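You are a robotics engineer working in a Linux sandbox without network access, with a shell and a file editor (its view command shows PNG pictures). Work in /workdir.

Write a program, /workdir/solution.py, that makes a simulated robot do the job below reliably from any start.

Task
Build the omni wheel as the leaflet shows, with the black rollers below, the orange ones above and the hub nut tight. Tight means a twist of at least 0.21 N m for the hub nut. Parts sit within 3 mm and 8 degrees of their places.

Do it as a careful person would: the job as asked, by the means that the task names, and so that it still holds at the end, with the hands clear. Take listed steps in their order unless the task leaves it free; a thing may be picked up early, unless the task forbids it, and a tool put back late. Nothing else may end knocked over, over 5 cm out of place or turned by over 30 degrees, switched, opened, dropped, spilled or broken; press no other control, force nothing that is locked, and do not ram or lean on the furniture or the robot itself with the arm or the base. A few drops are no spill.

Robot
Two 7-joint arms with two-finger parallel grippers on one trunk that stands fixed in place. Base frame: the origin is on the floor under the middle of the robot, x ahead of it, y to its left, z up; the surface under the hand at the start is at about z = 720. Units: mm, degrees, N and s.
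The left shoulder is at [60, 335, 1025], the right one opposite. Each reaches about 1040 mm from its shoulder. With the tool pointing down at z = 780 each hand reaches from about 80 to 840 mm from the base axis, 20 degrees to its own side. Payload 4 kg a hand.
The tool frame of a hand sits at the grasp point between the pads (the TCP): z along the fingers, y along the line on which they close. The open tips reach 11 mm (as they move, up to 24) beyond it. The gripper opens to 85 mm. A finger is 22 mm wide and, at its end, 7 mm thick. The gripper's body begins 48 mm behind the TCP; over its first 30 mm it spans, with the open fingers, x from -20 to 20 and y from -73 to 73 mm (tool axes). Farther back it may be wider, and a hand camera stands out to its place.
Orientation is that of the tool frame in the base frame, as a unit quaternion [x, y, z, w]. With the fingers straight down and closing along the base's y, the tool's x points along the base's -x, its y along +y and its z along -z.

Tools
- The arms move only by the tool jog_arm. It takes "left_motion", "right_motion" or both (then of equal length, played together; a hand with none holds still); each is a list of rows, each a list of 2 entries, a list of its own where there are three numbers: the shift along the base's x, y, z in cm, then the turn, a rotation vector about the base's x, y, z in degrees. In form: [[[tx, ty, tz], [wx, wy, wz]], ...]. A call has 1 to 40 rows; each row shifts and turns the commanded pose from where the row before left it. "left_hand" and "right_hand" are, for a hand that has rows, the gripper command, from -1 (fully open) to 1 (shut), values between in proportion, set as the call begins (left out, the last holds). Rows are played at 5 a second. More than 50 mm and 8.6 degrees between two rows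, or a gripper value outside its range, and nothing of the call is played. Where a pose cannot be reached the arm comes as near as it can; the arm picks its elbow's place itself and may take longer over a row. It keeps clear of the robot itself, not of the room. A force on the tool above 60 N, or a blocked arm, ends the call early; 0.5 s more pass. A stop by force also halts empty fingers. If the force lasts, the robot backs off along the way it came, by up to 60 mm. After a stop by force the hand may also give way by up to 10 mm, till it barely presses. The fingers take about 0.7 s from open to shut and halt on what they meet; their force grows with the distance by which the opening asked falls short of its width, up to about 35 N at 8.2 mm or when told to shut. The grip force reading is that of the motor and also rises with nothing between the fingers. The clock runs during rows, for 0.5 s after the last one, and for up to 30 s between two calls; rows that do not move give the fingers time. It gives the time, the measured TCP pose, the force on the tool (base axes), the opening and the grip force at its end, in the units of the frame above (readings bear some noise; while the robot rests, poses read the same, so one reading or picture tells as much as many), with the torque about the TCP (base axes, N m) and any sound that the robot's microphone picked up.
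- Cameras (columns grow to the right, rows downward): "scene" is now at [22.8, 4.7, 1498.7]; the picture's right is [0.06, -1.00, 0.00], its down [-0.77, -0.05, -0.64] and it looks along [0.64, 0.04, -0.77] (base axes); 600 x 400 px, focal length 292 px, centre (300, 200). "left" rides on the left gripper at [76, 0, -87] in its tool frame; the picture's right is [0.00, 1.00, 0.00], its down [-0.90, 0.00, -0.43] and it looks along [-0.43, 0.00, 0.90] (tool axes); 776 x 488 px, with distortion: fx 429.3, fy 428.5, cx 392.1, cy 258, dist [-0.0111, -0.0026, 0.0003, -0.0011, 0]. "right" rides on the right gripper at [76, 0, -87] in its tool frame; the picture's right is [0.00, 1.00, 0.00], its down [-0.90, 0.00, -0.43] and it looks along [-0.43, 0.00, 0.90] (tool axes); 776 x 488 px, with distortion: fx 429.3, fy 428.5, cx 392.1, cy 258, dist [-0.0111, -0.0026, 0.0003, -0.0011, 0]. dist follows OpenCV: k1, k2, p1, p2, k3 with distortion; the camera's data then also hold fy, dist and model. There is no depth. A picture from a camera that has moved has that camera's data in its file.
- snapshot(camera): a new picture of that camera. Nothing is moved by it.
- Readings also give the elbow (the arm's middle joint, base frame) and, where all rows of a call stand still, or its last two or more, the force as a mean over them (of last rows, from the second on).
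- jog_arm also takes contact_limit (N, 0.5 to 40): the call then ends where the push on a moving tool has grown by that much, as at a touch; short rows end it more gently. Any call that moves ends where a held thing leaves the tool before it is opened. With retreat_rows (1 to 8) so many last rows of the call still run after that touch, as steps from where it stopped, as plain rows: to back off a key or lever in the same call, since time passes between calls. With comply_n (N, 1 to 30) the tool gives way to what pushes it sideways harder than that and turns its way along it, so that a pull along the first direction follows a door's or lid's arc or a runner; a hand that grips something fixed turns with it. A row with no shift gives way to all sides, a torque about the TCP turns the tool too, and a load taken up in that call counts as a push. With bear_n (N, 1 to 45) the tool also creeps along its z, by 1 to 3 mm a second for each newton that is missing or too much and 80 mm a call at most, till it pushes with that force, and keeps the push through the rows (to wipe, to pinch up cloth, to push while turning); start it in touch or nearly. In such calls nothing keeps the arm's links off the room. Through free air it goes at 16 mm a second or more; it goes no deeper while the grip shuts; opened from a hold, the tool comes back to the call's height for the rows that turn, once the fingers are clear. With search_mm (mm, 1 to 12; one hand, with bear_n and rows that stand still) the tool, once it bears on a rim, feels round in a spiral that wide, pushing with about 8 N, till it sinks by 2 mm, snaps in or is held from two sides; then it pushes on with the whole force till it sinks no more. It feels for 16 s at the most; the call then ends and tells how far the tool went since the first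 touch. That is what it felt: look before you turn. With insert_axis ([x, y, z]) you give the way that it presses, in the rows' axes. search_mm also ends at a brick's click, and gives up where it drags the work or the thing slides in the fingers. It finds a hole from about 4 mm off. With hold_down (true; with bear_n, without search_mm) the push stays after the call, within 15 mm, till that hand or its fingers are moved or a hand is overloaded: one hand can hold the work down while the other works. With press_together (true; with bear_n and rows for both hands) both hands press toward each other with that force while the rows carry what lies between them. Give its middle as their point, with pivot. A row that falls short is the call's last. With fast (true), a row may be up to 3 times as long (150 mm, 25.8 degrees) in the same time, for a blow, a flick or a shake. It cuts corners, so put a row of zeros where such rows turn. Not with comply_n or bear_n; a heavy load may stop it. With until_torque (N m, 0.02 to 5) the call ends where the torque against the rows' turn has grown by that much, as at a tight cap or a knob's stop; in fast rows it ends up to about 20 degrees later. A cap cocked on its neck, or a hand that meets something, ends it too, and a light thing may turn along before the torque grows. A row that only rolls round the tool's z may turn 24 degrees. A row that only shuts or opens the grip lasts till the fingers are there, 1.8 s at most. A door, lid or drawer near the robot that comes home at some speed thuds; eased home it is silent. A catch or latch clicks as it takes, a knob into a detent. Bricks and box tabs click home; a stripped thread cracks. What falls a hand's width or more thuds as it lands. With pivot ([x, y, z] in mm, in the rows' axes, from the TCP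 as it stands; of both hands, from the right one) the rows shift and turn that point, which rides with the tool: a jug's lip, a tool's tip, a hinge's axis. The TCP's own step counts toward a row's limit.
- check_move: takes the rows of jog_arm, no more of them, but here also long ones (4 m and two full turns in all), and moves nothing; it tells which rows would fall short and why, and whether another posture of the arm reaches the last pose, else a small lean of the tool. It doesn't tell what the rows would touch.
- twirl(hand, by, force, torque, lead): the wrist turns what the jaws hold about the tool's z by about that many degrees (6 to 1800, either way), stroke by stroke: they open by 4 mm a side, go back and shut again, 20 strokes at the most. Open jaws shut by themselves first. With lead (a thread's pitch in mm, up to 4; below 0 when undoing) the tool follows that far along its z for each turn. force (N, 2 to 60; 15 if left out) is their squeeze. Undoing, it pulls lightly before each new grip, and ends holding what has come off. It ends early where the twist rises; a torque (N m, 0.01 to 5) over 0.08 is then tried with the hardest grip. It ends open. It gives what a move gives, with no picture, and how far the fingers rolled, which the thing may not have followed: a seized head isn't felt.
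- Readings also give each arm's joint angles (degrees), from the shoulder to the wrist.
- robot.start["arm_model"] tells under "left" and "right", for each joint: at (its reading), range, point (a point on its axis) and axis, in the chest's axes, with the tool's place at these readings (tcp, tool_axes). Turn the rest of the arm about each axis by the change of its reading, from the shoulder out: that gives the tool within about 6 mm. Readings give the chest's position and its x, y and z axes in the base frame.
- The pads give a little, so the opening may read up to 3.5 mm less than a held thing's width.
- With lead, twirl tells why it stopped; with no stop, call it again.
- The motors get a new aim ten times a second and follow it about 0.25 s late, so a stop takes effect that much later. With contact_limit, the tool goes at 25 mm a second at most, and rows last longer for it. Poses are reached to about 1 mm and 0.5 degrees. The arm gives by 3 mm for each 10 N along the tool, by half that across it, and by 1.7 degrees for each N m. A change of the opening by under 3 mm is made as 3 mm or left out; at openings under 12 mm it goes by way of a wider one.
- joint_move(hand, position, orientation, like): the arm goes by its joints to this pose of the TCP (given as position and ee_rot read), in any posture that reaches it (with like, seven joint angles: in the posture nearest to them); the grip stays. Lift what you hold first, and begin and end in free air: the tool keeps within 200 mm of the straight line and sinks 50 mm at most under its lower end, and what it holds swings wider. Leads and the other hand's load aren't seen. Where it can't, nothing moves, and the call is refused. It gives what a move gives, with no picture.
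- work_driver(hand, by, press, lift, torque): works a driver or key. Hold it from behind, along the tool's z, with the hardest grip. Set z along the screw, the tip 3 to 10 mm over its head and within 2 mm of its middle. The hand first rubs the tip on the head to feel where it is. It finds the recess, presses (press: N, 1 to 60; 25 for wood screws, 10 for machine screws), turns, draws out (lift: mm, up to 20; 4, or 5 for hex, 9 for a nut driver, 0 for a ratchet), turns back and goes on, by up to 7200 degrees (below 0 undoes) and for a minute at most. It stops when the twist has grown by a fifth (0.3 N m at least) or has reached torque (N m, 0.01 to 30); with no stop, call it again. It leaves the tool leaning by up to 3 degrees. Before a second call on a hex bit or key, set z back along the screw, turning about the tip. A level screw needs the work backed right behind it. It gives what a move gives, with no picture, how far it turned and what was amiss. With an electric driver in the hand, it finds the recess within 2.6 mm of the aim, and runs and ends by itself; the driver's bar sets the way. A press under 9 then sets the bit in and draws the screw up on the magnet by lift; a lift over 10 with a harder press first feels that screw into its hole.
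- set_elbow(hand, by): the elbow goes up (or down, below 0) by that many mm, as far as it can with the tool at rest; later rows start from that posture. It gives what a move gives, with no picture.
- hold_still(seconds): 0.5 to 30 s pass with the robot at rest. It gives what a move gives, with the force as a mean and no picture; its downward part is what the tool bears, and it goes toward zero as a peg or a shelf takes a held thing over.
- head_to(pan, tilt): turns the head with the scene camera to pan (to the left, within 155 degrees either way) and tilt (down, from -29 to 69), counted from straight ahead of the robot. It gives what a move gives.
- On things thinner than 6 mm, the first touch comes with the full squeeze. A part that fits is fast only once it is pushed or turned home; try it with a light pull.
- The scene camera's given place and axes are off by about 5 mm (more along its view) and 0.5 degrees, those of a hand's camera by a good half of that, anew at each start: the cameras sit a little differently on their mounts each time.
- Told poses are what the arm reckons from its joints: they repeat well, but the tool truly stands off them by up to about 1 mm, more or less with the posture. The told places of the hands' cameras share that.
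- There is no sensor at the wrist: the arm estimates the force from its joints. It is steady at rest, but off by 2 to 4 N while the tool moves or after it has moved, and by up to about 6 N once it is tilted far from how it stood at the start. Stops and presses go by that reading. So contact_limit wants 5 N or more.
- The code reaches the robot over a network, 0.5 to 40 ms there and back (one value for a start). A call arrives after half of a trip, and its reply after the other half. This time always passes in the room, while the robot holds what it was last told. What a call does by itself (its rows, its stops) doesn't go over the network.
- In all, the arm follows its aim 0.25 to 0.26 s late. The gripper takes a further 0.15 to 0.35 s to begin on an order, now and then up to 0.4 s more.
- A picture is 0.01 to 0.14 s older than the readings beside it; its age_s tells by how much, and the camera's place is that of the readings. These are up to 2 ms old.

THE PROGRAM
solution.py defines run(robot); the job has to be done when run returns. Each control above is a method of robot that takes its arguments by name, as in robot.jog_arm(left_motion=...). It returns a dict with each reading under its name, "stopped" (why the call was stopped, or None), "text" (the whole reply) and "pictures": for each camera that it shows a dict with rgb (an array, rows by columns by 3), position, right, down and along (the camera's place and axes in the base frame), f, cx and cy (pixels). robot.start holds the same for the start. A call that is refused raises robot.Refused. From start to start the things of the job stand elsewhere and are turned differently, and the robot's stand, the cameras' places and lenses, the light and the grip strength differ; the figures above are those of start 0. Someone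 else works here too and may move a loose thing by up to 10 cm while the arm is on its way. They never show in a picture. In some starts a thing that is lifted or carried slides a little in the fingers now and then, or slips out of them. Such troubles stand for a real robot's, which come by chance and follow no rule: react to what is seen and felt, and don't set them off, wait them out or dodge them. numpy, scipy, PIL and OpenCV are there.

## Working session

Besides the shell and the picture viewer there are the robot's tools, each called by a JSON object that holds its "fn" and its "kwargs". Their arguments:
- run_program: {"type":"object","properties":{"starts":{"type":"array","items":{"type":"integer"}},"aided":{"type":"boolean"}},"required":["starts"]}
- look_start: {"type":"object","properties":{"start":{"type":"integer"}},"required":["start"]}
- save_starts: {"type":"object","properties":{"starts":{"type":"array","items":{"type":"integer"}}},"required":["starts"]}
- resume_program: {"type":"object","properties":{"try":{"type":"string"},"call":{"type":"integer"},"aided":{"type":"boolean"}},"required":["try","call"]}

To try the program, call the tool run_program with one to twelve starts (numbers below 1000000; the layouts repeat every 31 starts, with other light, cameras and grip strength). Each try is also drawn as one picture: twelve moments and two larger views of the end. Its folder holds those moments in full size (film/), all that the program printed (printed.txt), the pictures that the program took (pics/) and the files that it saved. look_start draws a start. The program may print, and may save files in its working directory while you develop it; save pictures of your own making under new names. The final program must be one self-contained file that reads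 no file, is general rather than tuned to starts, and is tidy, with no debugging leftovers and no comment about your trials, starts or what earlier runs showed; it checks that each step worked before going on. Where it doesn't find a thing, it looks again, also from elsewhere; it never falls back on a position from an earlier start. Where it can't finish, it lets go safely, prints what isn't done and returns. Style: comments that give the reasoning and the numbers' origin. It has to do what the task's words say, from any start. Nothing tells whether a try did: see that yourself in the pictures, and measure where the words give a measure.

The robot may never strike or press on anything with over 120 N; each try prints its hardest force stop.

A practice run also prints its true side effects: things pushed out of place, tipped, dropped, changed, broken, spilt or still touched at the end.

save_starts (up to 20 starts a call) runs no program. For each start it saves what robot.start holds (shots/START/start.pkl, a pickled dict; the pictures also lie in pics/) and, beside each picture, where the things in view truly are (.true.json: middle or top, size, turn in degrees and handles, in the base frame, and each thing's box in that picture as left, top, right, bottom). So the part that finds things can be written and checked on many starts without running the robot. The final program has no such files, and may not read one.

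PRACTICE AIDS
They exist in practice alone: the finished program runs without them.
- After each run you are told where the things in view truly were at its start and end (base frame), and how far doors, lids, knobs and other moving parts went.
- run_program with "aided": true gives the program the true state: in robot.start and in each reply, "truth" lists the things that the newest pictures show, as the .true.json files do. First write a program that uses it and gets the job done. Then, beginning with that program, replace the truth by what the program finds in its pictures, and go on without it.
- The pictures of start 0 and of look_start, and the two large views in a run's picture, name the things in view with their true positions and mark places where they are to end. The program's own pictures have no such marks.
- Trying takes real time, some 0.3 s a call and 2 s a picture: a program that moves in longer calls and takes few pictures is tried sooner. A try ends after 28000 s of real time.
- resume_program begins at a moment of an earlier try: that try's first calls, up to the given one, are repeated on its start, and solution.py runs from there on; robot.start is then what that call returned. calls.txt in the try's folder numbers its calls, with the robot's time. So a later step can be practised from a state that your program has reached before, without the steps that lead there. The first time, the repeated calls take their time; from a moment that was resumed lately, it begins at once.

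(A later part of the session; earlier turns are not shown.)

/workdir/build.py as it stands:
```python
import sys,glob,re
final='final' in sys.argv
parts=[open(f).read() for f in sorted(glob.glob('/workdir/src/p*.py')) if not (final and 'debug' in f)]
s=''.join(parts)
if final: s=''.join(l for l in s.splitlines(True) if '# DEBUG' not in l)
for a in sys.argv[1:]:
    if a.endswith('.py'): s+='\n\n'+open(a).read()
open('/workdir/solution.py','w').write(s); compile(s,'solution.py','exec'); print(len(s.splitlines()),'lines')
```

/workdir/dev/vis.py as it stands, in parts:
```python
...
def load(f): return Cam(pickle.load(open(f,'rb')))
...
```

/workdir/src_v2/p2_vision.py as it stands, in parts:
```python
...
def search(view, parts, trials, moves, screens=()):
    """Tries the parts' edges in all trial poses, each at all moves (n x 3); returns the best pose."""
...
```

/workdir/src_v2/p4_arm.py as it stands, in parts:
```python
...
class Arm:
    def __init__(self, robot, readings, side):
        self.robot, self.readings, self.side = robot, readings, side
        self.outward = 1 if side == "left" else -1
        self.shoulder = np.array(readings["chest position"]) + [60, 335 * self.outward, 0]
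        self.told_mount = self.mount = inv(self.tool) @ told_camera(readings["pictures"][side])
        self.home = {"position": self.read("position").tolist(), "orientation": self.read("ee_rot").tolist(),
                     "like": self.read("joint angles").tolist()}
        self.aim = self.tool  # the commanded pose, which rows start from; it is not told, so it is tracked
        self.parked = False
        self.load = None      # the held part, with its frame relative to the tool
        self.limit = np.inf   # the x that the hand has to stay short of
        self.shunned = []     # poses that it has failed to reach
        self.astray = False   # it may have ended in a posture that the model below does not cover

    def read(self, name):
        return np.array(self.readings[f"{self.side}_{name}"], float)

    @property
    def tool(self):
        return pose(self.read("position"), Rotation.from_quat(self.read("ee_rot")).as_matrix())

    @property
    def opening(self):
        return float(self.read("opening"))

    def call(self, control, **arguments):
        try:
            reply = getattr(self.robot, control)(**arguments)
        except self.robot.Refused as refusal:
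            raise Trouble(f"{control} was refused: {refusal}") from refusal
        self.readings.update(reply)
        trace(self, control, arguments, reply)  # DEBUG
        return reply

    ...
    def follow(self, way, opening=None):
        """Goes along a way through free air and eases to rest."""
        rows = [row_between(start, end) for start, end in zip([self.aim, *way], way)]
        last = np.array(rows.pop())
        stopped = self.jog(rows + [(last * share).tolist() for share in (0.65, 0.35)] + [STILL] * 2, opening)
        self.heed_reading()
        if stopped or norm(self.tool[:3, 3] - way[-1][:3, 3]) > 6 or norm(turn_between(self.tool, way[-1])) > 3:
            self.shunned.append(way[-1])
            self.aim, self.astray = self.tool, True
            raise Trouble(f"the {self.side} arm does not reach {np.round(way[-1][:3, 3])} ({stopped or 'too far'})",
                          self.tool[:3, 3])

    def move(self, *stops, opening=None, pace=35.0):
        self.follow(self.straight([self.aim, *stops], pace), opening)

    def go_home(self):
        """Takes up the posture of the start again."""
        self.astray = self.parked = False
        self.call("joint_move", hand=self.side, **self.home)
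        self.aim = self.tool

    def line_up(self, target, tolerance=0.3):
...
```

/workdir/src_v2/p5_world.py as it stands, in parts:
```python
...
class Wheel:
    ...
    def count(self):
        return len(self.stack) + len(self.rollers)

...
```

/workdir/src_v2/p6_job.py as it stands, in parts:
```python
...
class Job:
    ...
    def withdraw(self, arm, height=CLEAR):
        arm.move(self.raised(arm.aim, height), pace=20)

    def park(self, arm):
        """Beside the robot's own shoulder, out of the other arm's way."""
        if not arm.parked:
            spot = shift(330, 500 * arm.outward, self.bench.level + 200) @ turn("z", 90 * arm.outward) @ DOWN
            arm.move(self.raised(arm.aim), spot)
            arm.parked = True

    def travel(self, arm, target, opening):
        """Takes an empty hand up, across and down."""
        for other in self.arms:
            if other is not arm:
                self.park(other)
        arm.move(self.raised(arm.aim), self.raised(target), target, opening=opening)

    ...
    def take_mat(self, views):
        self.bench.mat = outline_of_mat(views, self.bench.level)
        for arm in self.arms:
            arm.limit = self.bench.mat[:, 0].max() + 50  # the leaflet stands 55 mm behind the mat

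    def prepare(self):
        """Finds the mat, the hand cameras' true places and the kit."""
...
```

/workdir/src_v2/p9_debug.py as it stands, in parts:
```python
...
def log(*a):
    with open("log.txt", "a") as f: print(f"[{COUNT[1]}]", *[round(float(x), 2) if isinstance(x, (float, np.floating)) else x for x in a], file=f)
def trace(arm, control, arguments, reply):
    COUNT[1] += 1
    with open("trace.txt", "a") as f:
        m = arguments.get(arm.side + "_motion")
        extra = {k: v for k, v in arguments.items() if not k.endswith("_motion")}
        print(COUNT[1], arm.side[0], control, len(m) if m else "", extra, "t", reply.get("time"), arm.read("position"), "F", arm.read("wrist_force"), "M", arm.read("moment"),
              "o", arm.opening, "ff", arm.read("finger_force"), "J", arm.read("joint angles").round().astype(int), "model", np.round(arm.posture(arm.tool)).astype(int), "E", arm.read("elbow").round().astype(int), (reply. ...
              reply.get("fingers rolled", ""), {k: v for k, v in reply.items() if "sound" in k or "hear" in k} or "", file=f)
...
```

View /workdir/runs/018_start1/film.png

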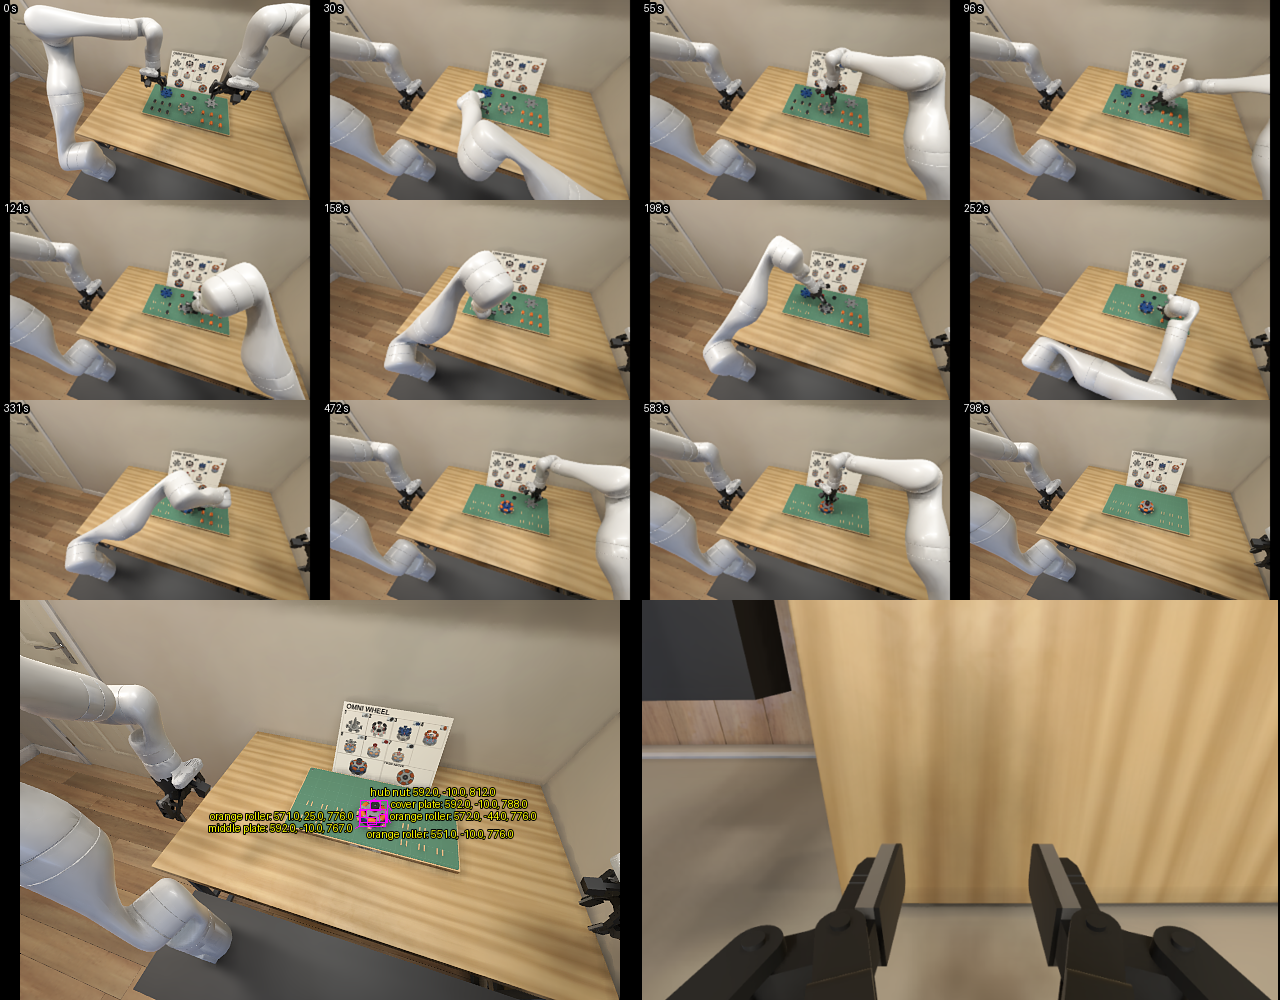

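```bash
cd /workdir && python3 - <<'E'
import re
p='src/p4_arm.py'; s=open(p).read()
s=s.replace('''        self.astray = False   # it may have ended in a posture that the model below does not cover
''','''        self.stalled = False  # a move has failed since it was last at home
''')
s=s.replace('''    def call(self, control, **arguments):''','''    @property
    def astray(self):
        """Whether it may be in a posture that the model below does not cover, such as with the wrist bent back."""
        return self.stalled or self.read("joint angles")[5] * np.sign(self.home["like"][5]) < 0

    def call(self, control, **arguments):''')
s=s.replace("self.aim, self.astray = self.tool, True","self.aim, self.stalled = self.tool, True")
s=s.replace("self.astray = self.parked = False","self.stalled = self.parked = False")
open(p,'w').write(s)
E
grep -n "astray\|stalled" src/*.py; python3 - <<'E'
import pickle
for i in range(20):
    d=pickle.load(open(f'/workdir/shots/{i}/start.pkl','rb'))
    print(i,d['left_joint angles'],d['right_joint angles'],d['left_position'],d['right_position'])
E
python3 build.py
```

```text
src/p4_arm.py:6:    """A step did not work out as it should; `place` is where a part may have gone astray."""
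src/p4_arm.py:48:        self.stalled = False  # a move has failed since it was last at home
src/p4_arm.py:62:    def astray(self):
src/p4_arm.py:64:        return self.stalled or self.read("joint angles")[5] * np.sign(self.home["like"][5]) < 0
src/p4_arm.py:177:            self.aim, self.stalled = self.tool, True
src/p4_arm.py:186:        self.stalled = self.parked = False
src/p5_world.py:158:        if wheel:  # a part that went astray may have rolled off onto the table
src/p6_job.py:67:        self.doubts = []  # places where a part may have gone astray
src/p6_job.py:512:            if arm.astray:
0 [-5.2, 10.7, -30.2, 89.7, 5.4, 81.1, 154.7] [-28.8, 28.7, -64.0, 82.6, 25.7, 84.4, 145.2] [411.8, 203.7, 1081.6] [482.7, -249.3, 1059.9]
1 [-22.8, 40.8, -70.1, 86.1, 38.6, 80.1, 130.6] [-1.5, 18.6, -38.4, 83.1, 11.6, 82.2, 143.0] [503.9, 204.4, 988.2] [435.8, -147.5, 1074.5]
2 [-3.6, 18.9, -40.9, 84.0, 12.3, 81.7, 142.5] [-19.2, 30.4, -51.7, 88.4, 24.6, 73.1, 144.0] [434.0, 149.8, 1071.2] [495.9, -223.6, 992.2]
3 [-28.1, 24.6, -56.4, 84.3, 20.3, 82.0, 151.1] [-1.5, 33.4, -40.5, 76.8, 21.4, 77.2, 141.2] [475.7, 261.6, 1058.6] [523.9, -143.6, 1002.4]
4 [-39.5, 30.3, -71.1, 92.7, 29.2, 78.2, 144.7] [2.5, 33.9, -35.1, 77.4, 19.4, 74.6, 141.9] [462.0, 286.1, 1020.7] [526.9, -134.3, 985.1]
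5 [-7.6, 29.6, -39.3, 84.3, 19.2, 72.8, 146.2] [-26.4, 30.5, -61.3, 86.6, 27.0, 78.8, 143.2] [509.6, 191.9, 993.0] [487.5, -240.4, 1023.0]
6 [-32.3, 38.1, -62.3, 84.4, 34.0, 77.9, 148.0] [-3.4, 32.8, -41.1, 78.7, 21.3, 76.3, 142.0] [529.7, 306.3, 988.1] [520.2, -155.1, 1000.0]
7 [12.5, 23.3, -28.1, 81.0, 11.0, 78.4, 139.2] [-28.6, 30.8, -67.9, 80.4, 28.4, 87.3, 142.5] [450.0, 94.0, 1040.6] [486.4, -242.6, 1068.0]
8 [-29.2, 33.7, -71.2, 82.7, 31.7, 85.9, 139.0] [-14.9, 32.2, -50.9, 85.3, 25.4, 74.6, 141.6] [487.5, 240.0, 1049.7] [505.4, -199.8, 993.6]
9 [25.2, 32.5, 49.7, 77.3, -24.6, 81.2, -156.3] [-2.6, 19.5, -39.8, 86.1, 12.6, 78.9, 142.0] [558.2, 357.4, 1016.4] [435.7, -146.8, 1054.6]
10 [-18.5, 31.8, -53.2, 87.5, 26.0, 73.9, 142.0] [-15.3, 31.5, -50.7, 84.9, 24.6, 75.1, 142.4] [498.7, 216.1, 991.2] [504.6, -202.9, 999.4]
11 [-8.8, 26.3, -37.4, 83.2, 16.1, 76.0, 150.2] [-35.0, 31.5, -74.7, 81.7, 30.1, 89.1, 142.4] [501.8, 208.2, 1019.7] [475.5, -263.2, 1076.2]
12 [-2.8, 29.5, -35.9, 78.9, 17.2, 77.0, 146.5] [-23.7, 18.3, -60.4, 87.8, 15.9, 83.1, 142.7] [515.6, 171.6, 1015.0] [417.4, -193.9, 1080.7]
13 [0.1, 17.4, -35.5, 80.7, 10.0, 85.0, 144.8] [-8.3, 31.3, -47.0, 75.8, 22.5, 82.2, 142.6] [434.6, 149.8, 1091.7] [515.6, -173.7, 1037.7]
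14 [-8.3, 18.4, -25.6, 84.4, 8.0, 79.0, 162.3] [-0.1, 31.5, -35.6, 77.8, 18.2, 76.2, 144.2] [480.1, 254.5, 1056.1] [522.1, -152.5, 1004.0]
15 [18.3, 21.8, -20.4, 74.5, 7.4, 85.0, 142.0] [-37.7, 39.3, -66.9, 83.5, 36.2, 80.8, 149.9] [451.2, 89.5, 1079.9] [528.2, -336.7, 998.3]
16 [9.5, 20.0, -28.2, 79.1, 9.4, 83.2, 142.6] [-31.5, 33.7, -72.6, 84.2, 32.1, 85.3, 139.2] [444.2, 117.7, 1075.4] [483.8, -248.8, 1046.5]
17 [-2.4, 28.5, -33.7, 80.1, 15.8, 76.1, 148.1] [-31.1, 31.1, -67.6, 86.0, 28.8, 82.1, 142.6] [513.2, 178.1, 1012.9] [481.1, -252.5, 1039.1]
18 [-24.3, 28.7, -48.0, 82.4, 21.3, 78.2, 156.0] [23.3, 23.7, -17.0, 70.4, 6.9, 86.8, 140.8] [515.7, 284.2, 1025.2] [455.4, -65.2, 1084.9]
19 [-7.7, 26.8, -37.0, 82.4, 16.2, 76.1, 149.7] [-30.7, 31.6, -58.4, 86.4, 27.3, 77.2, 150.3] [504.6, 201.6, 1019.0] [504.9, -289.6, 1009.9]
1810 lines
```

```bash
cd /workdir && python3 - <<'E'
p='src/p6_job.py'; s=open(p).read()
s=s.replace('''    def travel(self, arm, target, opening):
        """Takes an empty hand up, across and down."""
        for other in self.arms:
            if other is not arm:
                self.park(other)
        arm.move(''','''    def other(self, arm):
        return self.arms[arm is self.arms[0]]

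    def unwind(self, arm):
        """Takes an arm back to the posture of the start, from high enough for its swing."""
        with suppress(Trouble):  # from such a posture, a move need not end exactly
            self.withdraw(arm, 200)
        if arm.tool[2, 3] > self.bench.level + 200:
            with suppress(Trouble):  # if it can't now, it is tried again in the next round
                self.park(self.other(arm))
                arm.go_home()

    def travel(self, arm, target, opening):
        """Takes an empty hand up, across and down."""
        self.park(self.other(arm))
        arm.move(''')
s=s.replace('''            if arm.astray:
                with suppress(Trouble):  # after a failed move the first one need not end exactly
                    self.withdraw(arm, 200)
                if arm.tool[2, 3] > self.bench.level + 200:
                    arm.go_home()
''','''        for arm in self.arms:
            if arm.astray:
                self.unwind(arm)
''')
open(p,'w').write(s)
p='src/p4_arm.py'; s=open(p).read()
s=s.replace('''        self.stalled = self.parked = False
        self.call("joint_move", hand=self.side, **self.home)
        self.aim = self.tool
''','''        self.call("joint_move", hand=self.side, **self.home)
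        self.aim, self.stalled, self.parked = self.tool, False, False
''')
open(p,'w').write(s)
E
python3 build.py
```

```text
1817 lines
```

{"fn": "run_program", "kwargs": {"starts": [0,2,6,3,5,7]}}

```text
start 0: the program ran to its end; ended at 861 s after 332 calls; force stops 0; side effects: none; picture: runs/019_start0/film.png
truly, at the start (base frame, mm): black roller middle [565.0, 115.0, 750.0], turned -90.0 degrees; black roller middle [565.0, 175.0, 750.0], turned -90.0 degrees; black roller middle [565.0, 235.0, 750.0], turned -90.0 degrees; black roller middle [637.0, 115.0, 750.0], turned -90.0 degrees; black roller middle [637.0, 175.0, 750.0], turned -90.0 degrees; black roller middle [637.0, 235.0, 750.0], turned -90.0 degrees; orange roller middle [565.0, -135.0, 750.0], turned -90.0 degrees; orange roller middle [565.0, -195.0, 750.0], turned -90.0 degrees; orange roller middle [565.0, -255.0, 750.0], turned -90.0 degrees; orange roller middle [637.0, -135.0, 750.0], turned -90.0 degrees; orange roller middle [637.0, -195.0, 750.0], turned -90.0 degrees; orange roller middle [637.0, -255.0, 750.0], turned -90.0 degrees; middle plate middle [747.0, 170.0, 752.0], turned -90.0 degrees; cover plate middle [747.0, -190.0, 748.0], turned -90.0 degrees; thrust collar middle [762.0, 38.0, 744.0], turned -90.0 degrees; hub nut middle [762.0, -58.0, 747.0], turned -90.0 degrees
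truly, at the end (base frame, mm): black roller middle [642.0, 30.0, 751.0], turned -89.0 degrees; black roller middle [676.0, 11.0, 751.0], turned -150.0 degrees; black roller middle [607.0, 10.0, 751.0], turned 150.0 degrees; orange roller middle [682.0, -10.0, 776.0], turned 180.0 degrees; orange roller middle [602.0, -10.0, 776.0], turned 179.0 degrees; orange roller middle [622.0, 24.0, 776.0], turned -60.0 degrees; orange roller middle [662.0, -45.0, 776.0], turned -60.0 degrees; orange roller middle [662.0, 24.0, 776.0], turned -120.0 degrees; orange roller middle [622.0, -44.0, 776.0], turned -120.0 degrees; middle plate middle [642.0, -10.0, 767.0], turned -90.0 degrees; cover plate middle [642.0, -10.0, 788.0], turned -90.0 degrees; thrust collar middle [642.0, -10.0, 800.0], turned -89.0 degrees; hub nut middle [642.0, -10.0, 812.0], turned -52.0 degrees
Trying again: the cover plate is no longer where it was.
The wheel is built and its hub nut is tight.

start 2: the program ran to its end; ended at 811 s after 296 calls; force stops 0; side effects: none; picture: runs/019_start2/film.png
truly, at the start (base frame, mm): black roller middle [565.0, 115.0, 750.0], turned -90.0 degrees; black roller middle [565.0, 175.0, 750.0], turned -90.0 degrees; black roller middle [565.0, 235.0, 750.0], turned -90.0 degrees; black roller middle [637.0, 115.0, 750.0], turned -90.0 degrees; black roller middle [637.0, 175.0, 750.0], turned -90.0 degrees; black roller middle [637.0, 235.0, 750.0], turned -90.0 degrees; orange roller middle [565.0, -135.0, 750.0], turned -90.0 degrees; orange roller middle [565.0, -195.0, 750.0], turned -90.0 degrees; orange roller middle [565.0, -255.0, 750.0], turned -90.0 degrees; orange roller middle [637.0, -135.0, 750.0], turned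 -90.0 degrees; orange roller middle [637.0, -195.0, 750.0], turned -90.0 degrees; orange roller middle [637.0, -255.0, 750.0], turned -90.0 degrees; middle plate middle [747.0, 170.0, 752.0], turned -90.0 degrees; cover plate middle [747.0, -190.0, 748.0], turned -90.0 degrees; thrust collar middle [762.0, 38.0, 744.0], turned -90.0 degrees; hub nut middle [762.0, -58.0, 747.0], turned -90.0 degrees
truly, at the end (base frame, mm): black roller middle [643.0, 30.0, 751.0], turned -90.0 degrees; black roller middle [677.0, 10.0, 751.0], turned -151.0 degrees; black roller middle [607.0, 11.0, 751.0], turned 149.0 degrees; orange roller middle [602.0, -9.0, 776.0], turned 179.0 degrees; orange roller middle [623.0, 25.0, 776.0], turned -61.0 degrees; orange roller middle [663.0, 24.0, 776.0], turned -121.0 degrees; orange roller middle [682.0, -10.0, 776.0], turned 179.0 degrees; orange roller middle [662.0, -45.0, 776.0], turned -61.0 degrees; orange roller middle [621.0, -44.0, 776.0], turned -121.0 degrees; middle plate middle [642.0, -10.0, 767.0], turned -91.0 degrees; cover plate middle [642.0, -10.0, 788.0], turned -91.0 degrees; thrust collar middle [642.0, -10.0, 800.0], turned -91.0 degrees; hub nut middle [642.0, -10.0, 812.0], turned -50.0 degrees
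Trying again: the middle plate is no longer where it was.
The wheel is built and its hub nut is tight.

start 6: the program ran to its end; ended at 904 s after 354 calls; force stops 0; side effects: none; picture: runs/019_start6/film.png
truly, at the start (base frame, mm): black roller middle [565.0, 165.0, 750.0], turned -90.0 degrees; black roller middle [565.0, 225.0, 750.0], turned -90.0 degrees; black roller middle [565.0, 285.0, 750.0], turned -90.0 degrees; black roller middle [637.0, 165.0, 750.0], turned -90.0 degrees; black roller middle [637.0, 225.0, 750.0], turned -90.0 degrees; black roller middle [637.0, 285.0, 750.0], turned -90.0 degrees; orange roller middle [565.0, -85.0, 750.0], turned -90.0 degrees; orange roller middle [565.0, -145.0, 750.0], turned -90.0 degrees; orange roller middle [565.0, -205.0, 750.0], turned -90.0 degrees; orange roller middle [637.0, -85.0, 750.0], turned -90.0 degrees; orange roller middle [637.0, -145.0, 750.0], turned -90.0 degrees; orange roller middle [637.0, -205.0, 750.0], turned -90.0 degrees; middle plate middle [747.0, 220.0, 752.0], turned -90.0 degrees; cover plate middle [747.0, -140.0, 748.0], turned -90.0 degrees; thrust collar middle [762.0, 88.0, 744.0], turned -90.0 degrees; hub nut middle [762.0, -8.0, 747.0], turned -90.0 degrees
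truly, at the end (base frame, mm): black roller middle [677.0, 20.0, 751.0], turned -29.0 degrees; black roller middle [608.0, 19.0, 751.0], turned 30.0 degrees; black roller middle [643.0, 0.0, 751.0], turned -89.0 degrees; orange roller middle [622.0, 5.0, 776.0], turned -120.0 degrees; orange roller middle [661.0, 74.0, 776.0], turned -120.0 degrees; orange roller middle [681.0, 40.0, 776.0], turned -180.0 degrees; orange roller middle [621.0, 74.0, 776.0], turned -60.0 degrees; orange roller middle [602.0, 39.0, 776.0], turned -180.0 degrees; orange roller middle [662.0, 5.0, 776.0], turned -59.0 degrees; middle plate middle [642.0, 40.0, 767.0], turned -90.0 degrees; cover plate middle [642.0, 40.0, 788.0], turned -90.0 degrees; thrust collar middle [642.0, 40.0, 800.0], turned -90.0 degrees; hub nut middle [642.0, 40.0, 812.0], turned -51.0 degrees
Trying again: the black roller does not go into its slot.
The wheel is built and its hub nut is tight.

start 3: the program ran to its end; ended at 828 s after 311 calls; force stops 0; side effects: none; picture: runs/019_start3/film.png
truly, at the start (base frame, mm): black roller middle [565.0, 165.0, 750.0], turned -90.0 degrees; black roller middle [565.0, 225.0, 750.0], turned -90.0 degrees; black roller middle [565.0, 285.0, 750.0], turned -90.0 degrees; black roller middle [637.0, 165.0, 750.0], turned -90.0 degrees; black roller middle [637.0, 225.0, 750.0], turned -90.0 degrees; black roller middle [637.0, 285.0, 750.0], turned -90.0 degrees; orange roller middle [565.0, -85.0, 750.0], turned -90.0 degrees; orange roller middle [565.0, -145.0, 750.0], turned -90.0 degrees; orange roller middle [565.0, -205.0, 750.0], turned -90.0 degrees; orange roller middle [637.0, -85.0, 750.0], turned -90.0 degrees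; orange roller middle [637.0, -145.0, 750.0], turned -90.0 degrees; orange roller middle [637.0, -205.0, 750.0], turned -90.0 degrees; middle plate middle [747.0, 220.0, 752.0], turned -90.0 degrees; cover plate middle [747.0, -140.0, 748.0], turned -90.0 degrees; thrust collar middle [762.0, 88.0, 744.0], turned -90.0 degrees; hub nut middle [762.0, -8.0, 747.0], turned -90.0 degrees
truly, at the end (base frame, mm): black roller middle [643.0, 0.0, 751.0], turned -90.0 degrees; black roller middle [677.0, 20.0, 751.0], turned -29.0 degrees; orange roller middle [622.0, 74.0, 776.0], turned -60.0 degrees; orange roller middle [602.0, 39.0, 776.0], turned -180.0 degrees; orange roller middle [682.0, 40.0, 776.0], turned 180.0 degrees; orange roller middle [623.0, 5.0, 776.0], turned -119.0 degrees; orange roller middle [662.0, 74.0, 776.0], turned -120.0 degrees; orange roller middle [663.0, 5.0, 776.0], turned -60.0 degrees; middle plate middle [642.0, 40.0, 767.0], turned -90.0 degrees; cover plate middle [642.0, 40.0, 788.0], turned -90.0 degrees; thrust collar middle [642.0, 40.0, 800.0], turned -90.0 degrees; hub nut middle [642.0, 40.0, 812.0], turned -172.0 degrees
Trying again: the black roller is no longer where it was.
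The wheel is built and its hub nut is tight.

start 5: the program ran to its end; ended at 857 s after 303 calls; force stops 0; side effects: none; picture: runs/019_start5/film.png
truly, at the start (base frame, mm): black roller middle [515.0, 115.0, 750.0], turned -90.0 degrees; black roller middle [515.0, 175.0, 750.0], turned -90.0 degrees; black roller middle [515.0, 235.0, 750.0], turned -90.0 degrees; black roller middle [587.0, 115.0, 750.0], turned -90.0 degrees; black roller middle [587.0, 175.0, 750.0], turned -90.0 degrees; black roller middle [587.0, 235.0, 750.0], turned -90.0 degrees; orange roller middle [515.0, -135.0, 750.0], turned -90.0 degrees; orange roller middle [515.0, -195.0, 750.0], turned -90.0 degrees; orange roller middle [515.0, -255.0, 750.0], turned -90.0 degrees; orange roller middle [587.0, -135.0, 750.0], turned -90.0 degrees; orange roller middle [587.0, -195.0, 750.0], turned -90.0 degrees; orange roller middle [587.0, -255.0, 750.0], turned -90.0 degrees; middle plate middle [697.0, 170.0, 752.0], turned -90.0 degrees; cover plate middle [697.0, -190.0, 748.0], turned -90.0 degrees; thrust collar middle [712.0, 38.0, 744.0], turned -90.0 degrees; hub nut middle [712.0, -58.0, 747.0], turned -90.0 degrees
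truly, at the end (base frame, mm): black roller middle [557.0, 11.0, 751.0], turned 149.0 degrees; black roller middle [626.0, -30.0, 751.0], turned -31.0 degrees; black roller middle [557.0, -29.0, 751.0], turned 29.0 degrees; black roller middle [591.0, -49.0, 751.0], turned -91.0 degrees; orange roller middle [611.0, -44.0, 776.0], turned -61.0 degrees; orange roller middle [570.0, -44.0, 776.0], turned -121.0 degrees; orange roller middle [573.0, 25.0, 776.0], turned -61.0 degrees; orange roller middle [613.0, 24.0, 776.0], turned -121.0 degrees; orange roller middle [631.0, -10.0, 776.0], turned 179.0 degrees; orange roller middle [552.0, -8.0, 776.0], turned 179.0 degrees; middle plate middle [592.0, -10.0, 767.0], turned -91.0 degrees; cover plate middle [592.0, -10.0, 788.0], turned -91.0 degrees; thrust collar middle [592.0, -10.0, 800.0], turned -91.0 degrees; hub nut middle [592.0, -10.0, 812.0], turned -110.0 degrees
The wheel is built and its hub nut is tight.

start 7: the program ran to its end; ended at 847 s after 312 calls; force stops 0; side effects: none; picture: runs/019_start7/film.png
truly, at the start (base frame, mm): black roller middle [565.0, 15.0, 750.0], turned -90.0 degrees; black roller middle [565.0, 75.0, 750.0], turned -90.0 degrees; black roller middle [565.0, 135.0, 750.0], turned -90.0 degrees; black roller middle [637.0, 15.0, 750.0], turned -90.0 degrees; black roller middle [637.0, 75.0, 750.0], turned -90.0 degrees; black roller middle [637.0, 135.0, 750.0], turned -90.0 degrees; orange roller middle [565.0, -235.0, 750.0], turned -90.0 degrees; orange roller middle [565.0, -295.0, 750.0], turned -90.0 degrees; orange roller middle [565.0, -355.0, 750.0], turned -90.0 degrees; orange roller middle [637.0, -235.0, 750.0], turned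 -90.0 degrees; orange roller middle [637.0, -295.0, 750.0], turned -90.0 degrees; orange roller middle [637.0, -355.0, 750.0], turned -90.0 degrees; middle plate middle [747.0, 70.0, 752.0], turned -90.0 degrees; cover plate middle [747.0, -290.0, 748.0], turned -90.0 degrees; thrust collar middle [762.0, -62.0, 744.0], turned -90.0 degrees; hub nut middle [762.0, -158.0, 747.0], turned -90.0 degrees
truly, at the end (base frame, mm): black roller middle [607.0, -90.0, 751.0], turned 151.0 degrees; black roller middle [643.0, -150.0, 751.0], turned -89.0 degrees; black roller middle [642.0, -70.0, 751.0], turned -89.0 degrees; black roller middle [676.0, -89.0, 751.0], turned -149.0 degrees; black roller middle [608.0, -130.0, 751.0], turned 31.0 degrees; black roller middle [677.0, -129.0, 751.0], turned -29.0 degrees; orange roller middle [622.0, -76.0, 776.0], turned -59.0 degrees; orange roller middle [662.0, -75.0, 776.0], turned 61.0 degrees; orange roller middle [602.0, -110.0, 776.0], turned -179.0 degrees; orange roller middle [663.0, -144.0, 776.0], turned -59.0 degrees; orange roller middle [623.0, -145.0, 776.0], turned -119.0 degrees; middle plate middle [642.0, -110.0, 767.0], turned 151.0 degrees; cover plate middle [642.0, -110.0, 788.0], turned -89.0 degrees; thrust collar middle [642.0, -110.0, 800.0], turned -90.0 degrees; hub nut middle [642.0, -110.0, 812.0], turned -119.0 degrees
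Trying again: the black roller is no longer where it was.
Trying again: the orange roller lies otherwise than it did.
The wheel is built and its hub nut is tight.
```

```bash
cd /workdir; grep -n -B22 -A22 "TROUBLE" runs/019_start6/log.txt | grep -v ' slot [0-9]' | cut -c1-140; for s in 0 2 3 7; do echo == $s; grep -B3 -A6 TROUBLE runs/019_start$s/log.txt | cut -c1-130; done
```

```text
18-[28] held [ 0.18 -0.04  0.45  0.01 -1.73  0.11] 0.78
19-[28] wheel [642.11  39.98 740.13  -0.15   0.21  -0.14] 0.81
20-[38] lowered -1.24 [-0.41 -0.11 -2.24] [-1.6 -2.2  1.1]
21-[42] wheel [642.19  40.07 740.2    0.03  -0.2    0.03] 0.73
24-[42] pick black roller right 0.73 [564.57 225.59 749.69  -0.    -0.02   0.05] 90
25-[44] seen [564.34 224.75 750.15  -0.    -0.02  -0.25] 0.66
26-[47] gripped 18.1 [ 0.03  1.18  0.93 -0.18  0.34  0.06]
27-[47] carry [1.78 0.85 0.77]
28-[49] held [ 0.77  0.28  0.94 -0.   -1.93  0.07] 0.75
29-[49] wheel [641.4   40.1  739.85   0.18   0.26  -0.1 ] 0.78
30-[56] lowered 1.83 [-0.05  0.23  2.13] [-2.  -2.2  2. ]
31-[58] held [ 0.    0.13 -0.13 -0.   -0.12  0.09] 0.74
32-[58] wheel [641.09  40.06 739.71  -0.02   0.12   0.15] 0.75
33-[62] lowered 1.86 [0.14 0.15 2.16] [ 1.1 -2.   1.3]
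34-[64] held [0.02 0.01 0.22 0.   0.1  0.16] 0.7
35-[64] wheel [640.98  40.08 739.53  -0.03   0.12   0.32] 0.72
36-[68] lowered 2.17 [0.11 0.46 2.47] [ 0.  -1.4  2.5]
37-[70] held [ 0.05  0.08  0.2  -0.   -0.12 -0.24] 0.62
38-[70] wheel [640.89  39.92 739.57  -0.07   0.12   0.29] 0.74
39-[72] lowered 2.35 [0.09 0.32 2.65] [-1.3 -2.5  2.6]
40:[73] TROUBLE the black roller does not go into its slot
41-[73] put down 0.29 [571.66 115.27 748.89   0.     0.     0.25]
42-[73] carry [1.1]
43-[82] wheel [641.95  40.67 739.76  -0.02  -0.09   0.6 ] 0.84
44-[82] wheel [641.31  40.2  739.74  -0.1    0.03   0.59] 0.85
47-[82] pick black roller left 1.52 [636.79 225.14 749.34   0.     0.    -2.57] 30
48-[84] seen [636.72 224.97 749.63   0.    -0.03  -0.18] 0.73
49-[87] gripped 18.3 [ 0.11  0.29  0.48 -0.37 -0.04  0.19]
50-[87] carry [2.61 1.63 1.6 ]
51-[89] held [ 0.23  0.22  1.26 -0.   -0.59  0.03] 0.78
52-[89] wheel [641.05  40.79 740.03   0.15  -0.08   0.51] 0.81
53-[91] lowered -0.2 [ 0.67 -0.06 -1.2 ] [-0.3 -0.6  3.3]
54-[95] wheel [641.6   40.76 739.81  -0.    -0.02   0.53] 0.82
58-[95] pick black roller left 2.59 [564.63 285.28 749.36  -0.    -0.01  -0.17] 150
59-[97] seen [565.12 285.44 750.14   0.     0.04  -0.04] 0.78
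60-[100] gripped 18.8 [-1.09 -0.04 -0.17 -0.06 -0.04 -0.17]
61-[100] carry [  4.36   2.7  252.02]
62-[102] held [-0.19 -0.21  0.3  -0.01  1.09  0.25] 0.79
== 0
[249]    slot 300 [ 0.13 -0.5   0.08  0.   -1.05 -0.24] 0.81 0.96
[249] pick cover plate right 0.14 [ 747.54 -189.99  739.15   -0.03   -0.02    0.08] None
[251] seen [ 755.69 -190.32  740.6    -6.3   -17.06   -0.66] 0.02
[251] TROUBLE the cover plate is no longer where it was
[253] pick cover plate right 0.14 [ 719.46 -124.33  739.31   -0.05   -0.04   -0.68] None
[255] seen [ 719.73 -123.91  740.06   -0.02   -0.15   -0.61] 0.82
[258] gripped 27.3 [ 0.64  0.73 -0.25 -0.05 -0.01 -0.04]
[258] carry [ 1.13 46.56  0.08]
[260] held [ 0.07 -0.06  0.09 -0.07  0.08 -1.44] 0.85
[260] wheel [642.05  -9.92 739.96  -0.02  -0.1   -0.91] 0.73
== 2
[93]    slot 330 [-0.3   0.65  0.05  0.   -0.9   0.54] 0.83 0.99
[93] pick middle plate left 0.13 [747.72 169.18 739.85   0.    -0.19  -0.12] None
[95] seen [749.66 170.44 739.23  -0.96   2.43   0.18] 0.04
[95] TROUBLE the middle plate is no longer where it was
[97] pick middle plate left 0.2 [707.92 121.55 738.88  -0.12   0.05  -0.25] None
[99] seen [708.95 121.92 739.62   0.01  -0.16  -0.33] 0.72
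[102] gripped 28.1 [ 0.49 -0.07  0.34 -0.02 -0.14 -0.18]
[102] carry [1.13 0.12 0.12]
[104] held [ 0.08  0.03  0.13 -0.08 -0.02  0.05] 0.69
[104] wheel [642.31 -11.   739.91   0.03  -0.22  -0.5 ] 0.73
== 3
[21]    slot 330 [-0.11 -0.44  0.02 -0.    0.03 -0.92] 0.84 0.96
[21] pick black roller right 0.2 [564.19 163.99 749.59   0.    -0.02   0.07] 210
[23] seen [567.68 168.5  749.73   0.    -0.    92.11] 0.0
[23] TROUBLE the black roller is no longer where it was
[25] pick black roller right 0.28 [606.68 173.63 750.03   0.    -0.     3.7 ] 90
[27] seen [605.73 173.67 749.74   0.     0.     2.02] 0.71
[30] gripped 18.8 [ 0.35 -0.03 -0.66  0.03  0.13 -0.13]
[30] carry [1.31 0.38 0.3 ]
[32] held [ 0.4   0.16  0.1   0.   -1.8  -0.16] 0.63
[32] wheel [641.96  40.82 739.99   0.14   0.01  -0.03] 0.73
== 7
[58]    slot 330 [-0.12 -0.18 -0.01  0.   -0.14  0.27] 0.62 1.0
[58] pick black roller left 0.42 [636.46  16.4  749.6    0.     0.01   0.13] 30
[61] seen [635.64  17.6  749.24   0.    -0.01   0.04] 0.0
[61] TROUBLE the black roller is no longer where it was
[63] pick black roller left 0.31 [563.96  15.48 748.82  -0.     0.03  -0.13] 150
[65] seen [564.73  15.34 749.49   0.    -0.14  -2.02] 0.65
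[68] gripped 18.9 [-0.17 -0.46  0.01  0.39 -0.01 -0.11]
[68] carry [1.44 0.55 1.2 ]
[70] held [ 0.66  0.05  0.37  0.01 -1.66 -0.27] 0.68
[70] wheel [ 641.95 -109.14  739.78    0.24    0.12    0.04] 0.75
--
[152]    slot 180 [-0.02 -0.46  0.09 -0.   -0.2  -0.51] 0.75 0.99
[152] pick orange roller right 2.71 [ 565.58 -290.09  748.89    0.     -0.01   11.67] 60
[155] seen [ 565.19 -294.69  750.09    0.      0.04   -0.76] 0.71
[155] TROUBLE the orange roller lies otherwise than it did
[155] pick orange roller right 2.64 [ 565.19 -294.69  750.09    0.      0.04   -0.76] 60
[157] seen [ 565.39 -294.84  750.8    -0.      0.01   -0.49] 0.66
[160] gripped 18.9 [-0.04 -0.22  0.35  0.09  0.09 -0.22]
[160] carry [4.47 2.83 2.83]
[163] held [-0.46 -0.42 -0.76 -0.    0.67  0.25] 0.77
[163] wheel [ 641.27 -109.63  739.03    0.08    0.1     0.23] 0.74
```

```bash
cd /workdir && cat > dev/stats.py <<'E'
import sys,glob,re,numpy as np
np.set_printoptions(suppress=True,precision=2,linewidth=200)
for d in sorted(sum([glob.glob(f'/workdir/runs/{a}*') for a in sys.argv[1:]],[])):
    L=open(d+'/log.txt').read().splitlines()
    def nums(l): return [float(x) for x in re.findall(r'-?\d+\.?\d*(?:e-?\d+)?',l.split(']',1)[1])]
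    g=lambda k:[nums(l) for l in L if l.split(']',1)[1].strip().startswith(k)]
    low=[n for n in g('lowered') if len(n)==7]; pl=[n for n in g('lowered') if len(n)==4]
    sl=[n for n in g('slot') if n[-2]>0.4]
    T=open(d+'/trace.txt').read()
    print(d.split('/')[-1],'mount',[n[-1] for n in g('mount')],'seen min %.2f'%min(n[-1] for n in g('seen') if n[-1]>0.5),'held min %.2f'%min(n[-1] for n in g('held')),'wheel min %.2f'%min(n[-1] for n in g('wheel')),
      'slot min %.2f'%min(n[-2] for n in sl),'off',np.abs(np.array(sl)[:,1:7]).max(0),'shaft min %.2f'%min(n[-2] for n in g('shaft')))
    print('    roller tries',len(low),'short',np.sort([n[0] for n in low])[::-1][:5],'entered',[n[0] for n in g('entered')],'seat',[n[0] for n in pl],'nut',[n[0] for n in g('nut on')],[l.split('twirl')[1].replace(' gap','').replace('alse','').replace('rue','') for l in L if 'twirl' in l],'put',len(g('put down')),'home',T.count('joint_move'),'trouble',len(g('TROUBLE')))
E
python3 dev/stats.py 018 019
```

```text
018_start1 mount [0.98, 0.98] seen min 0.66 held min 0.60 wheel min 0.68 slot min 0.56 off [0.54 0.74 0.12 0.01 3.28 2.71] shaft min 0.74
    roller tries 12 short [1.51 0.67 0.62 0.31 0.04] entered [0.59, -0.52, 2.59, 0.18] seat [0.89, 0.78, 1.38] nut [2.76] [' F 5.28', ' F 2.77', ' F 0.19', ' T 0.08', ' T 0.09'] put 0 home 1 trouble 1
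018_start4 mount [0.98, 0.93] seen min 0.61 held min 0.62 wheel min 0.64 slot min 0.55 off [1.05 0.79 0.14 0.02 2.12 2.97] shaft min 0.76
    roller tries 12 short [0.82 0.81 0.54 0.43 0.24] entered [0.25, -1.46, -0.69] seat [0.75, 1.04, 0.31] nut [3.41] [' F 5.12', ' F 2.81', ' F 0.3', ' T 0.32', ' T 0.21'] put 2 home 0 trouble 1
019_start0 mount [0.96, 0.99] seen min 0.70 held min 0.62 wheel min 0.64 slot min 0.59 off [0.53 0.79 0.13 0.01 1.43 2.62] shaft min 0.76
    roller tries 14 short [8.34 2.03 1.47 0.77 0.36] entered [0.41, 0.8, -0.52] seat [0.41, 0.8, -0.42] nut [5.69] [' F 5.69', ' F 3.28', ' F 0.68', ' T 0.37', ' T 0.42'] put 1 home 0 trouble 1
019_start2 mount [0.97, 0.98] seen min 0.66 held min 0.57 wheel min 0.61 slot min 0.54 off [0.56 0.65 0.13 0.02 2.38 2.99] shaft min 0.77
    roller tries 12 short [0.91 0.51 0.29 0.18 0.01] entered [-0.34, -0.17, 0.93] seat [0.06, 0.63, -0.57] nut [4.11] [' F 5.5', ' F 3.04', ' F 0.56', ' T 0.35', ' T 0.36'] put 1 home 0 trouble 1
019_start3 mount [0.99, 0.98] seen min 0.65 held min 0.63 wheel min 0.67 slot min 0.58 off [0.65 0.76 0.11 0.01 1.65 2.58] shaft min 0.78
    roller tries 12 short [ 0.84  0.45  0.13  0.02 -0.  ] entered [0.75, -0.32, -0.4] seat [0.95, 0.88, 0.9] nut [4.58] [' F 5.59', ' F 3.1', ' F 0.41', ' T 0.35', ' T 0.35'] put 1 home 0 trouble 1
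019_start5 mount [0.99, 0.97] seen min 0.68 held min 0.59 wheel min 0.59 slot min 0.58 off [0.55 0.7  0.14 0.03 3.54 2.84] shaft min 0.73
    roller tries 12 short [ 1.08  0.54  0.02 -0.01 -0.03] entered [0.65, -0.12, -0.07] seat [0.95, 0.78, 0.83] nut [5.01] [' F 5.35', ' F 2.87', ' F 0.24', ' F 0.32', ' T 0.28', ' T 0.21'] put 0 home 0 trouble 0
019_start6 mount [0.95, 0.98] seen min 0.66 held min 0.62 wheel min 0.70 slot min 0.62 off [0.66 0.72 0.45 0.02 3.49 2.86] shaft min 0.67
    roller tries 16 short [2.35 2.17 1.86 1.83 1.35] entered [-0.54, 0.85, -0.14] seat [0.56, 1.65, 1.16] nut [5.74] [' F 5.49', ' F 3.09', ' F 0.54', ' T 0.71', ' T 0.7'] put 3 home 0 trouble 1
019_start7 mount [0.97, 0.98] seen min 0.65 held min 0.59 wheel min 0.64 slot min 0.58 off [1.12 0.63 0.11 0.02 2.61 2.59] shaft min 0.78
    roller tries 12 short [0.83 0.48 0.47 0.31 0.31] entered [0.11, 0.45, -1.1] seat [1.01, 1.85, -0.1] nut [4.4] [' F 5.27', ' F 2.82', ' F 0.09', ' T -0.02', ' T -0.0'] put 2 home 0 trouble 2
```

```bash
cd /workdir && cat > dev/stats2.py <<'E'
import sys,glob,re,numpy as np
np.set_printoptions(suppress=True,precision=2,linewidth=200)
rows=[]
for d in sorted(sum([glob.glob(f'/workdir/runs/{a}*') for a in sys.argv[1:]],[])):
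    L=open(d+'/log.txt').read().splitlines(); T={int(l.split()[0]):l for l in open(d+'/trace.txt')}
    def nums(l): return [float(x) for x in re.findall(r'-?\d+\.?\d*(?:e-?\d+)?',l.split(']',1)[1])]
    for l in L:
        w=l.split(']',1)[1].split()
        if w[0]=='pick': kind=w[1]; side=w[3]; slot=w[-1]; hz=0; first=True
        if w[0]=='gripped': g=nums(l)
        if w[0]=='held': hz+=nums(l)[2]; h=nums(l)
        if w[0]=='wheel': wz=nums(l)[2]
        if w[0]=='lowered' and len(nums(l))==7:
            c=int(l[1:].split(']')[0]); n=nums(l)
            st='stopped' in T[c]
            if (kind=='black' and slot in('90','270')) or st: print(d[-11:],c,kind,side,slot,'gripz %.2f heldz %.2f short %.2f above %.2f wheelz %.2f'%(g[3],hz,n[0],n[3],wz),'STOP' if st else '', re.search(r'row \d+',T[c]).group(0) if st else '',T[c].split()[3], n[4:])
E
python3 dev/stats2.py 018 019
```

```text
/018_start1 33 black right 90 gripz 0.23 heldz 0.88 short 1.51 above 1.81 wheelz 740.48   8 [-1.2, -3.5, 4.5]
/018_start1 68 black right 270 gripz 0.51 heldz 0.40 short 0.67 above 0.97 wheelz 740.61   8 [-0.8, -2.8, 1.3]
/018_start4 44 black right 90 gripz -1.07 heldz -3.08 short 0.81 above 1.11 wheelz 739.31   8 [-0.5, -0.4, 1.2]
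/018_start4 110 black right 270 gripz -0.95 heldz 0.47 short 0.82 above 1.12 wheelz 739.36   8 [1.0, -2.0, 1.9]
/019_start0 17 black right 90 gripz -0.04 heldz 0.26 short 0.77 above 1.07 wheelz 739.76   8 [-0.1, -1.1, 2.7]
/019_start0 68 black right 270 gripz -0.48 heldz 0.48 short 0.18 above 0.48 wheelz 740.06   8 [0.3, -1.2, 2.7]
/019_start0 105 black left 150 gripz 1.27 heldz 4.00 short 8.34 above 7.34 wheelz 740.62 STOP row 6 9 [0.1, 0.2, 0.5]
/019_start2 44 black right 90 gripz -0.10 heldz -0.55 short -0.08 above 0.22 wheelz 739.91   8 [0.2, 0.8, -1.6]
/019_start2 60 black right 270 gripz -0.30 heldz -0.32 short -0.64 above -0.34 wheelz 739.90   8 [0.6, 2.6, -1.2]
/019_start3 37 black right 90 gripz -0.66 heldz 0.10 short -0.00 above 0.30 wheelz 739.99   8 [0.1, 0.0, 0.9]
/019_start3 74 black right 270 gripz 0.80 heldz -0.08 short 0.84 above 1.14 wheelz 740.45   8 [-0.1, -1.2, 0.7]
/019_start5 34 black right 90 gripz 0.20 heldz 0.57 short 1.08 above 1.38 wheelz 739.65   8 [-0.7, -1.7, 3.2]
/019_start5 64 black right 270 gripz 0.30 heldz -0.28 short 0.54 above 0.84 wheelz 739.77   8 [0.3, -0.4, 1.3]
/019_start6 56 black right 90 gripz 0.93 heldz 0.94 short 1.83 above 2.13 wheelz 739.85   8 [-2.0, -2.2, 2.0]
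/019_start6 62 black right 90 gripz 0.93 heldz 0.81 short 1.86 above 2.16 wheelz 739.71   8 [1.1, -2.0, 1.3]
/019_start6 68 black right 90 gripz 0.93 heldz 1.03 short 2.17 above 2.47 wheelz 739.53   8 [0.0, -1.4, 2.5]
/019_start6 72 black right 90 gripz 0.93 heldz 1.23 short 2.35 above 2.65 wheelz 739.57   8 [-1.3, -2.5, 2.6]
/019_start6 121 black right 90 gripz 1.03 heldz 0.26 short 0.63 above 0.93 wheelz 740.05   8 [-0.6, -2.2, 0.2]
/019_start6 150 black left 270 gripz 0.09 heldz 1.36 short 1.35 above 1.65 wheelz 740.02   8 [-1.4, 0.7, 4.2]
/019_start7 54 black right 90 gripz -0.40 heldz -1.17 short 0.47 above 0.77 wheelz 739.61   8 [1.0, -2.1, -1.0]
/019_start7 99 black left 270 gripz 0.09 heldz 0.01 short 0.83 above 1.13 wheelz 739.87   8 [-1.7, -2.3, 3.0]
```

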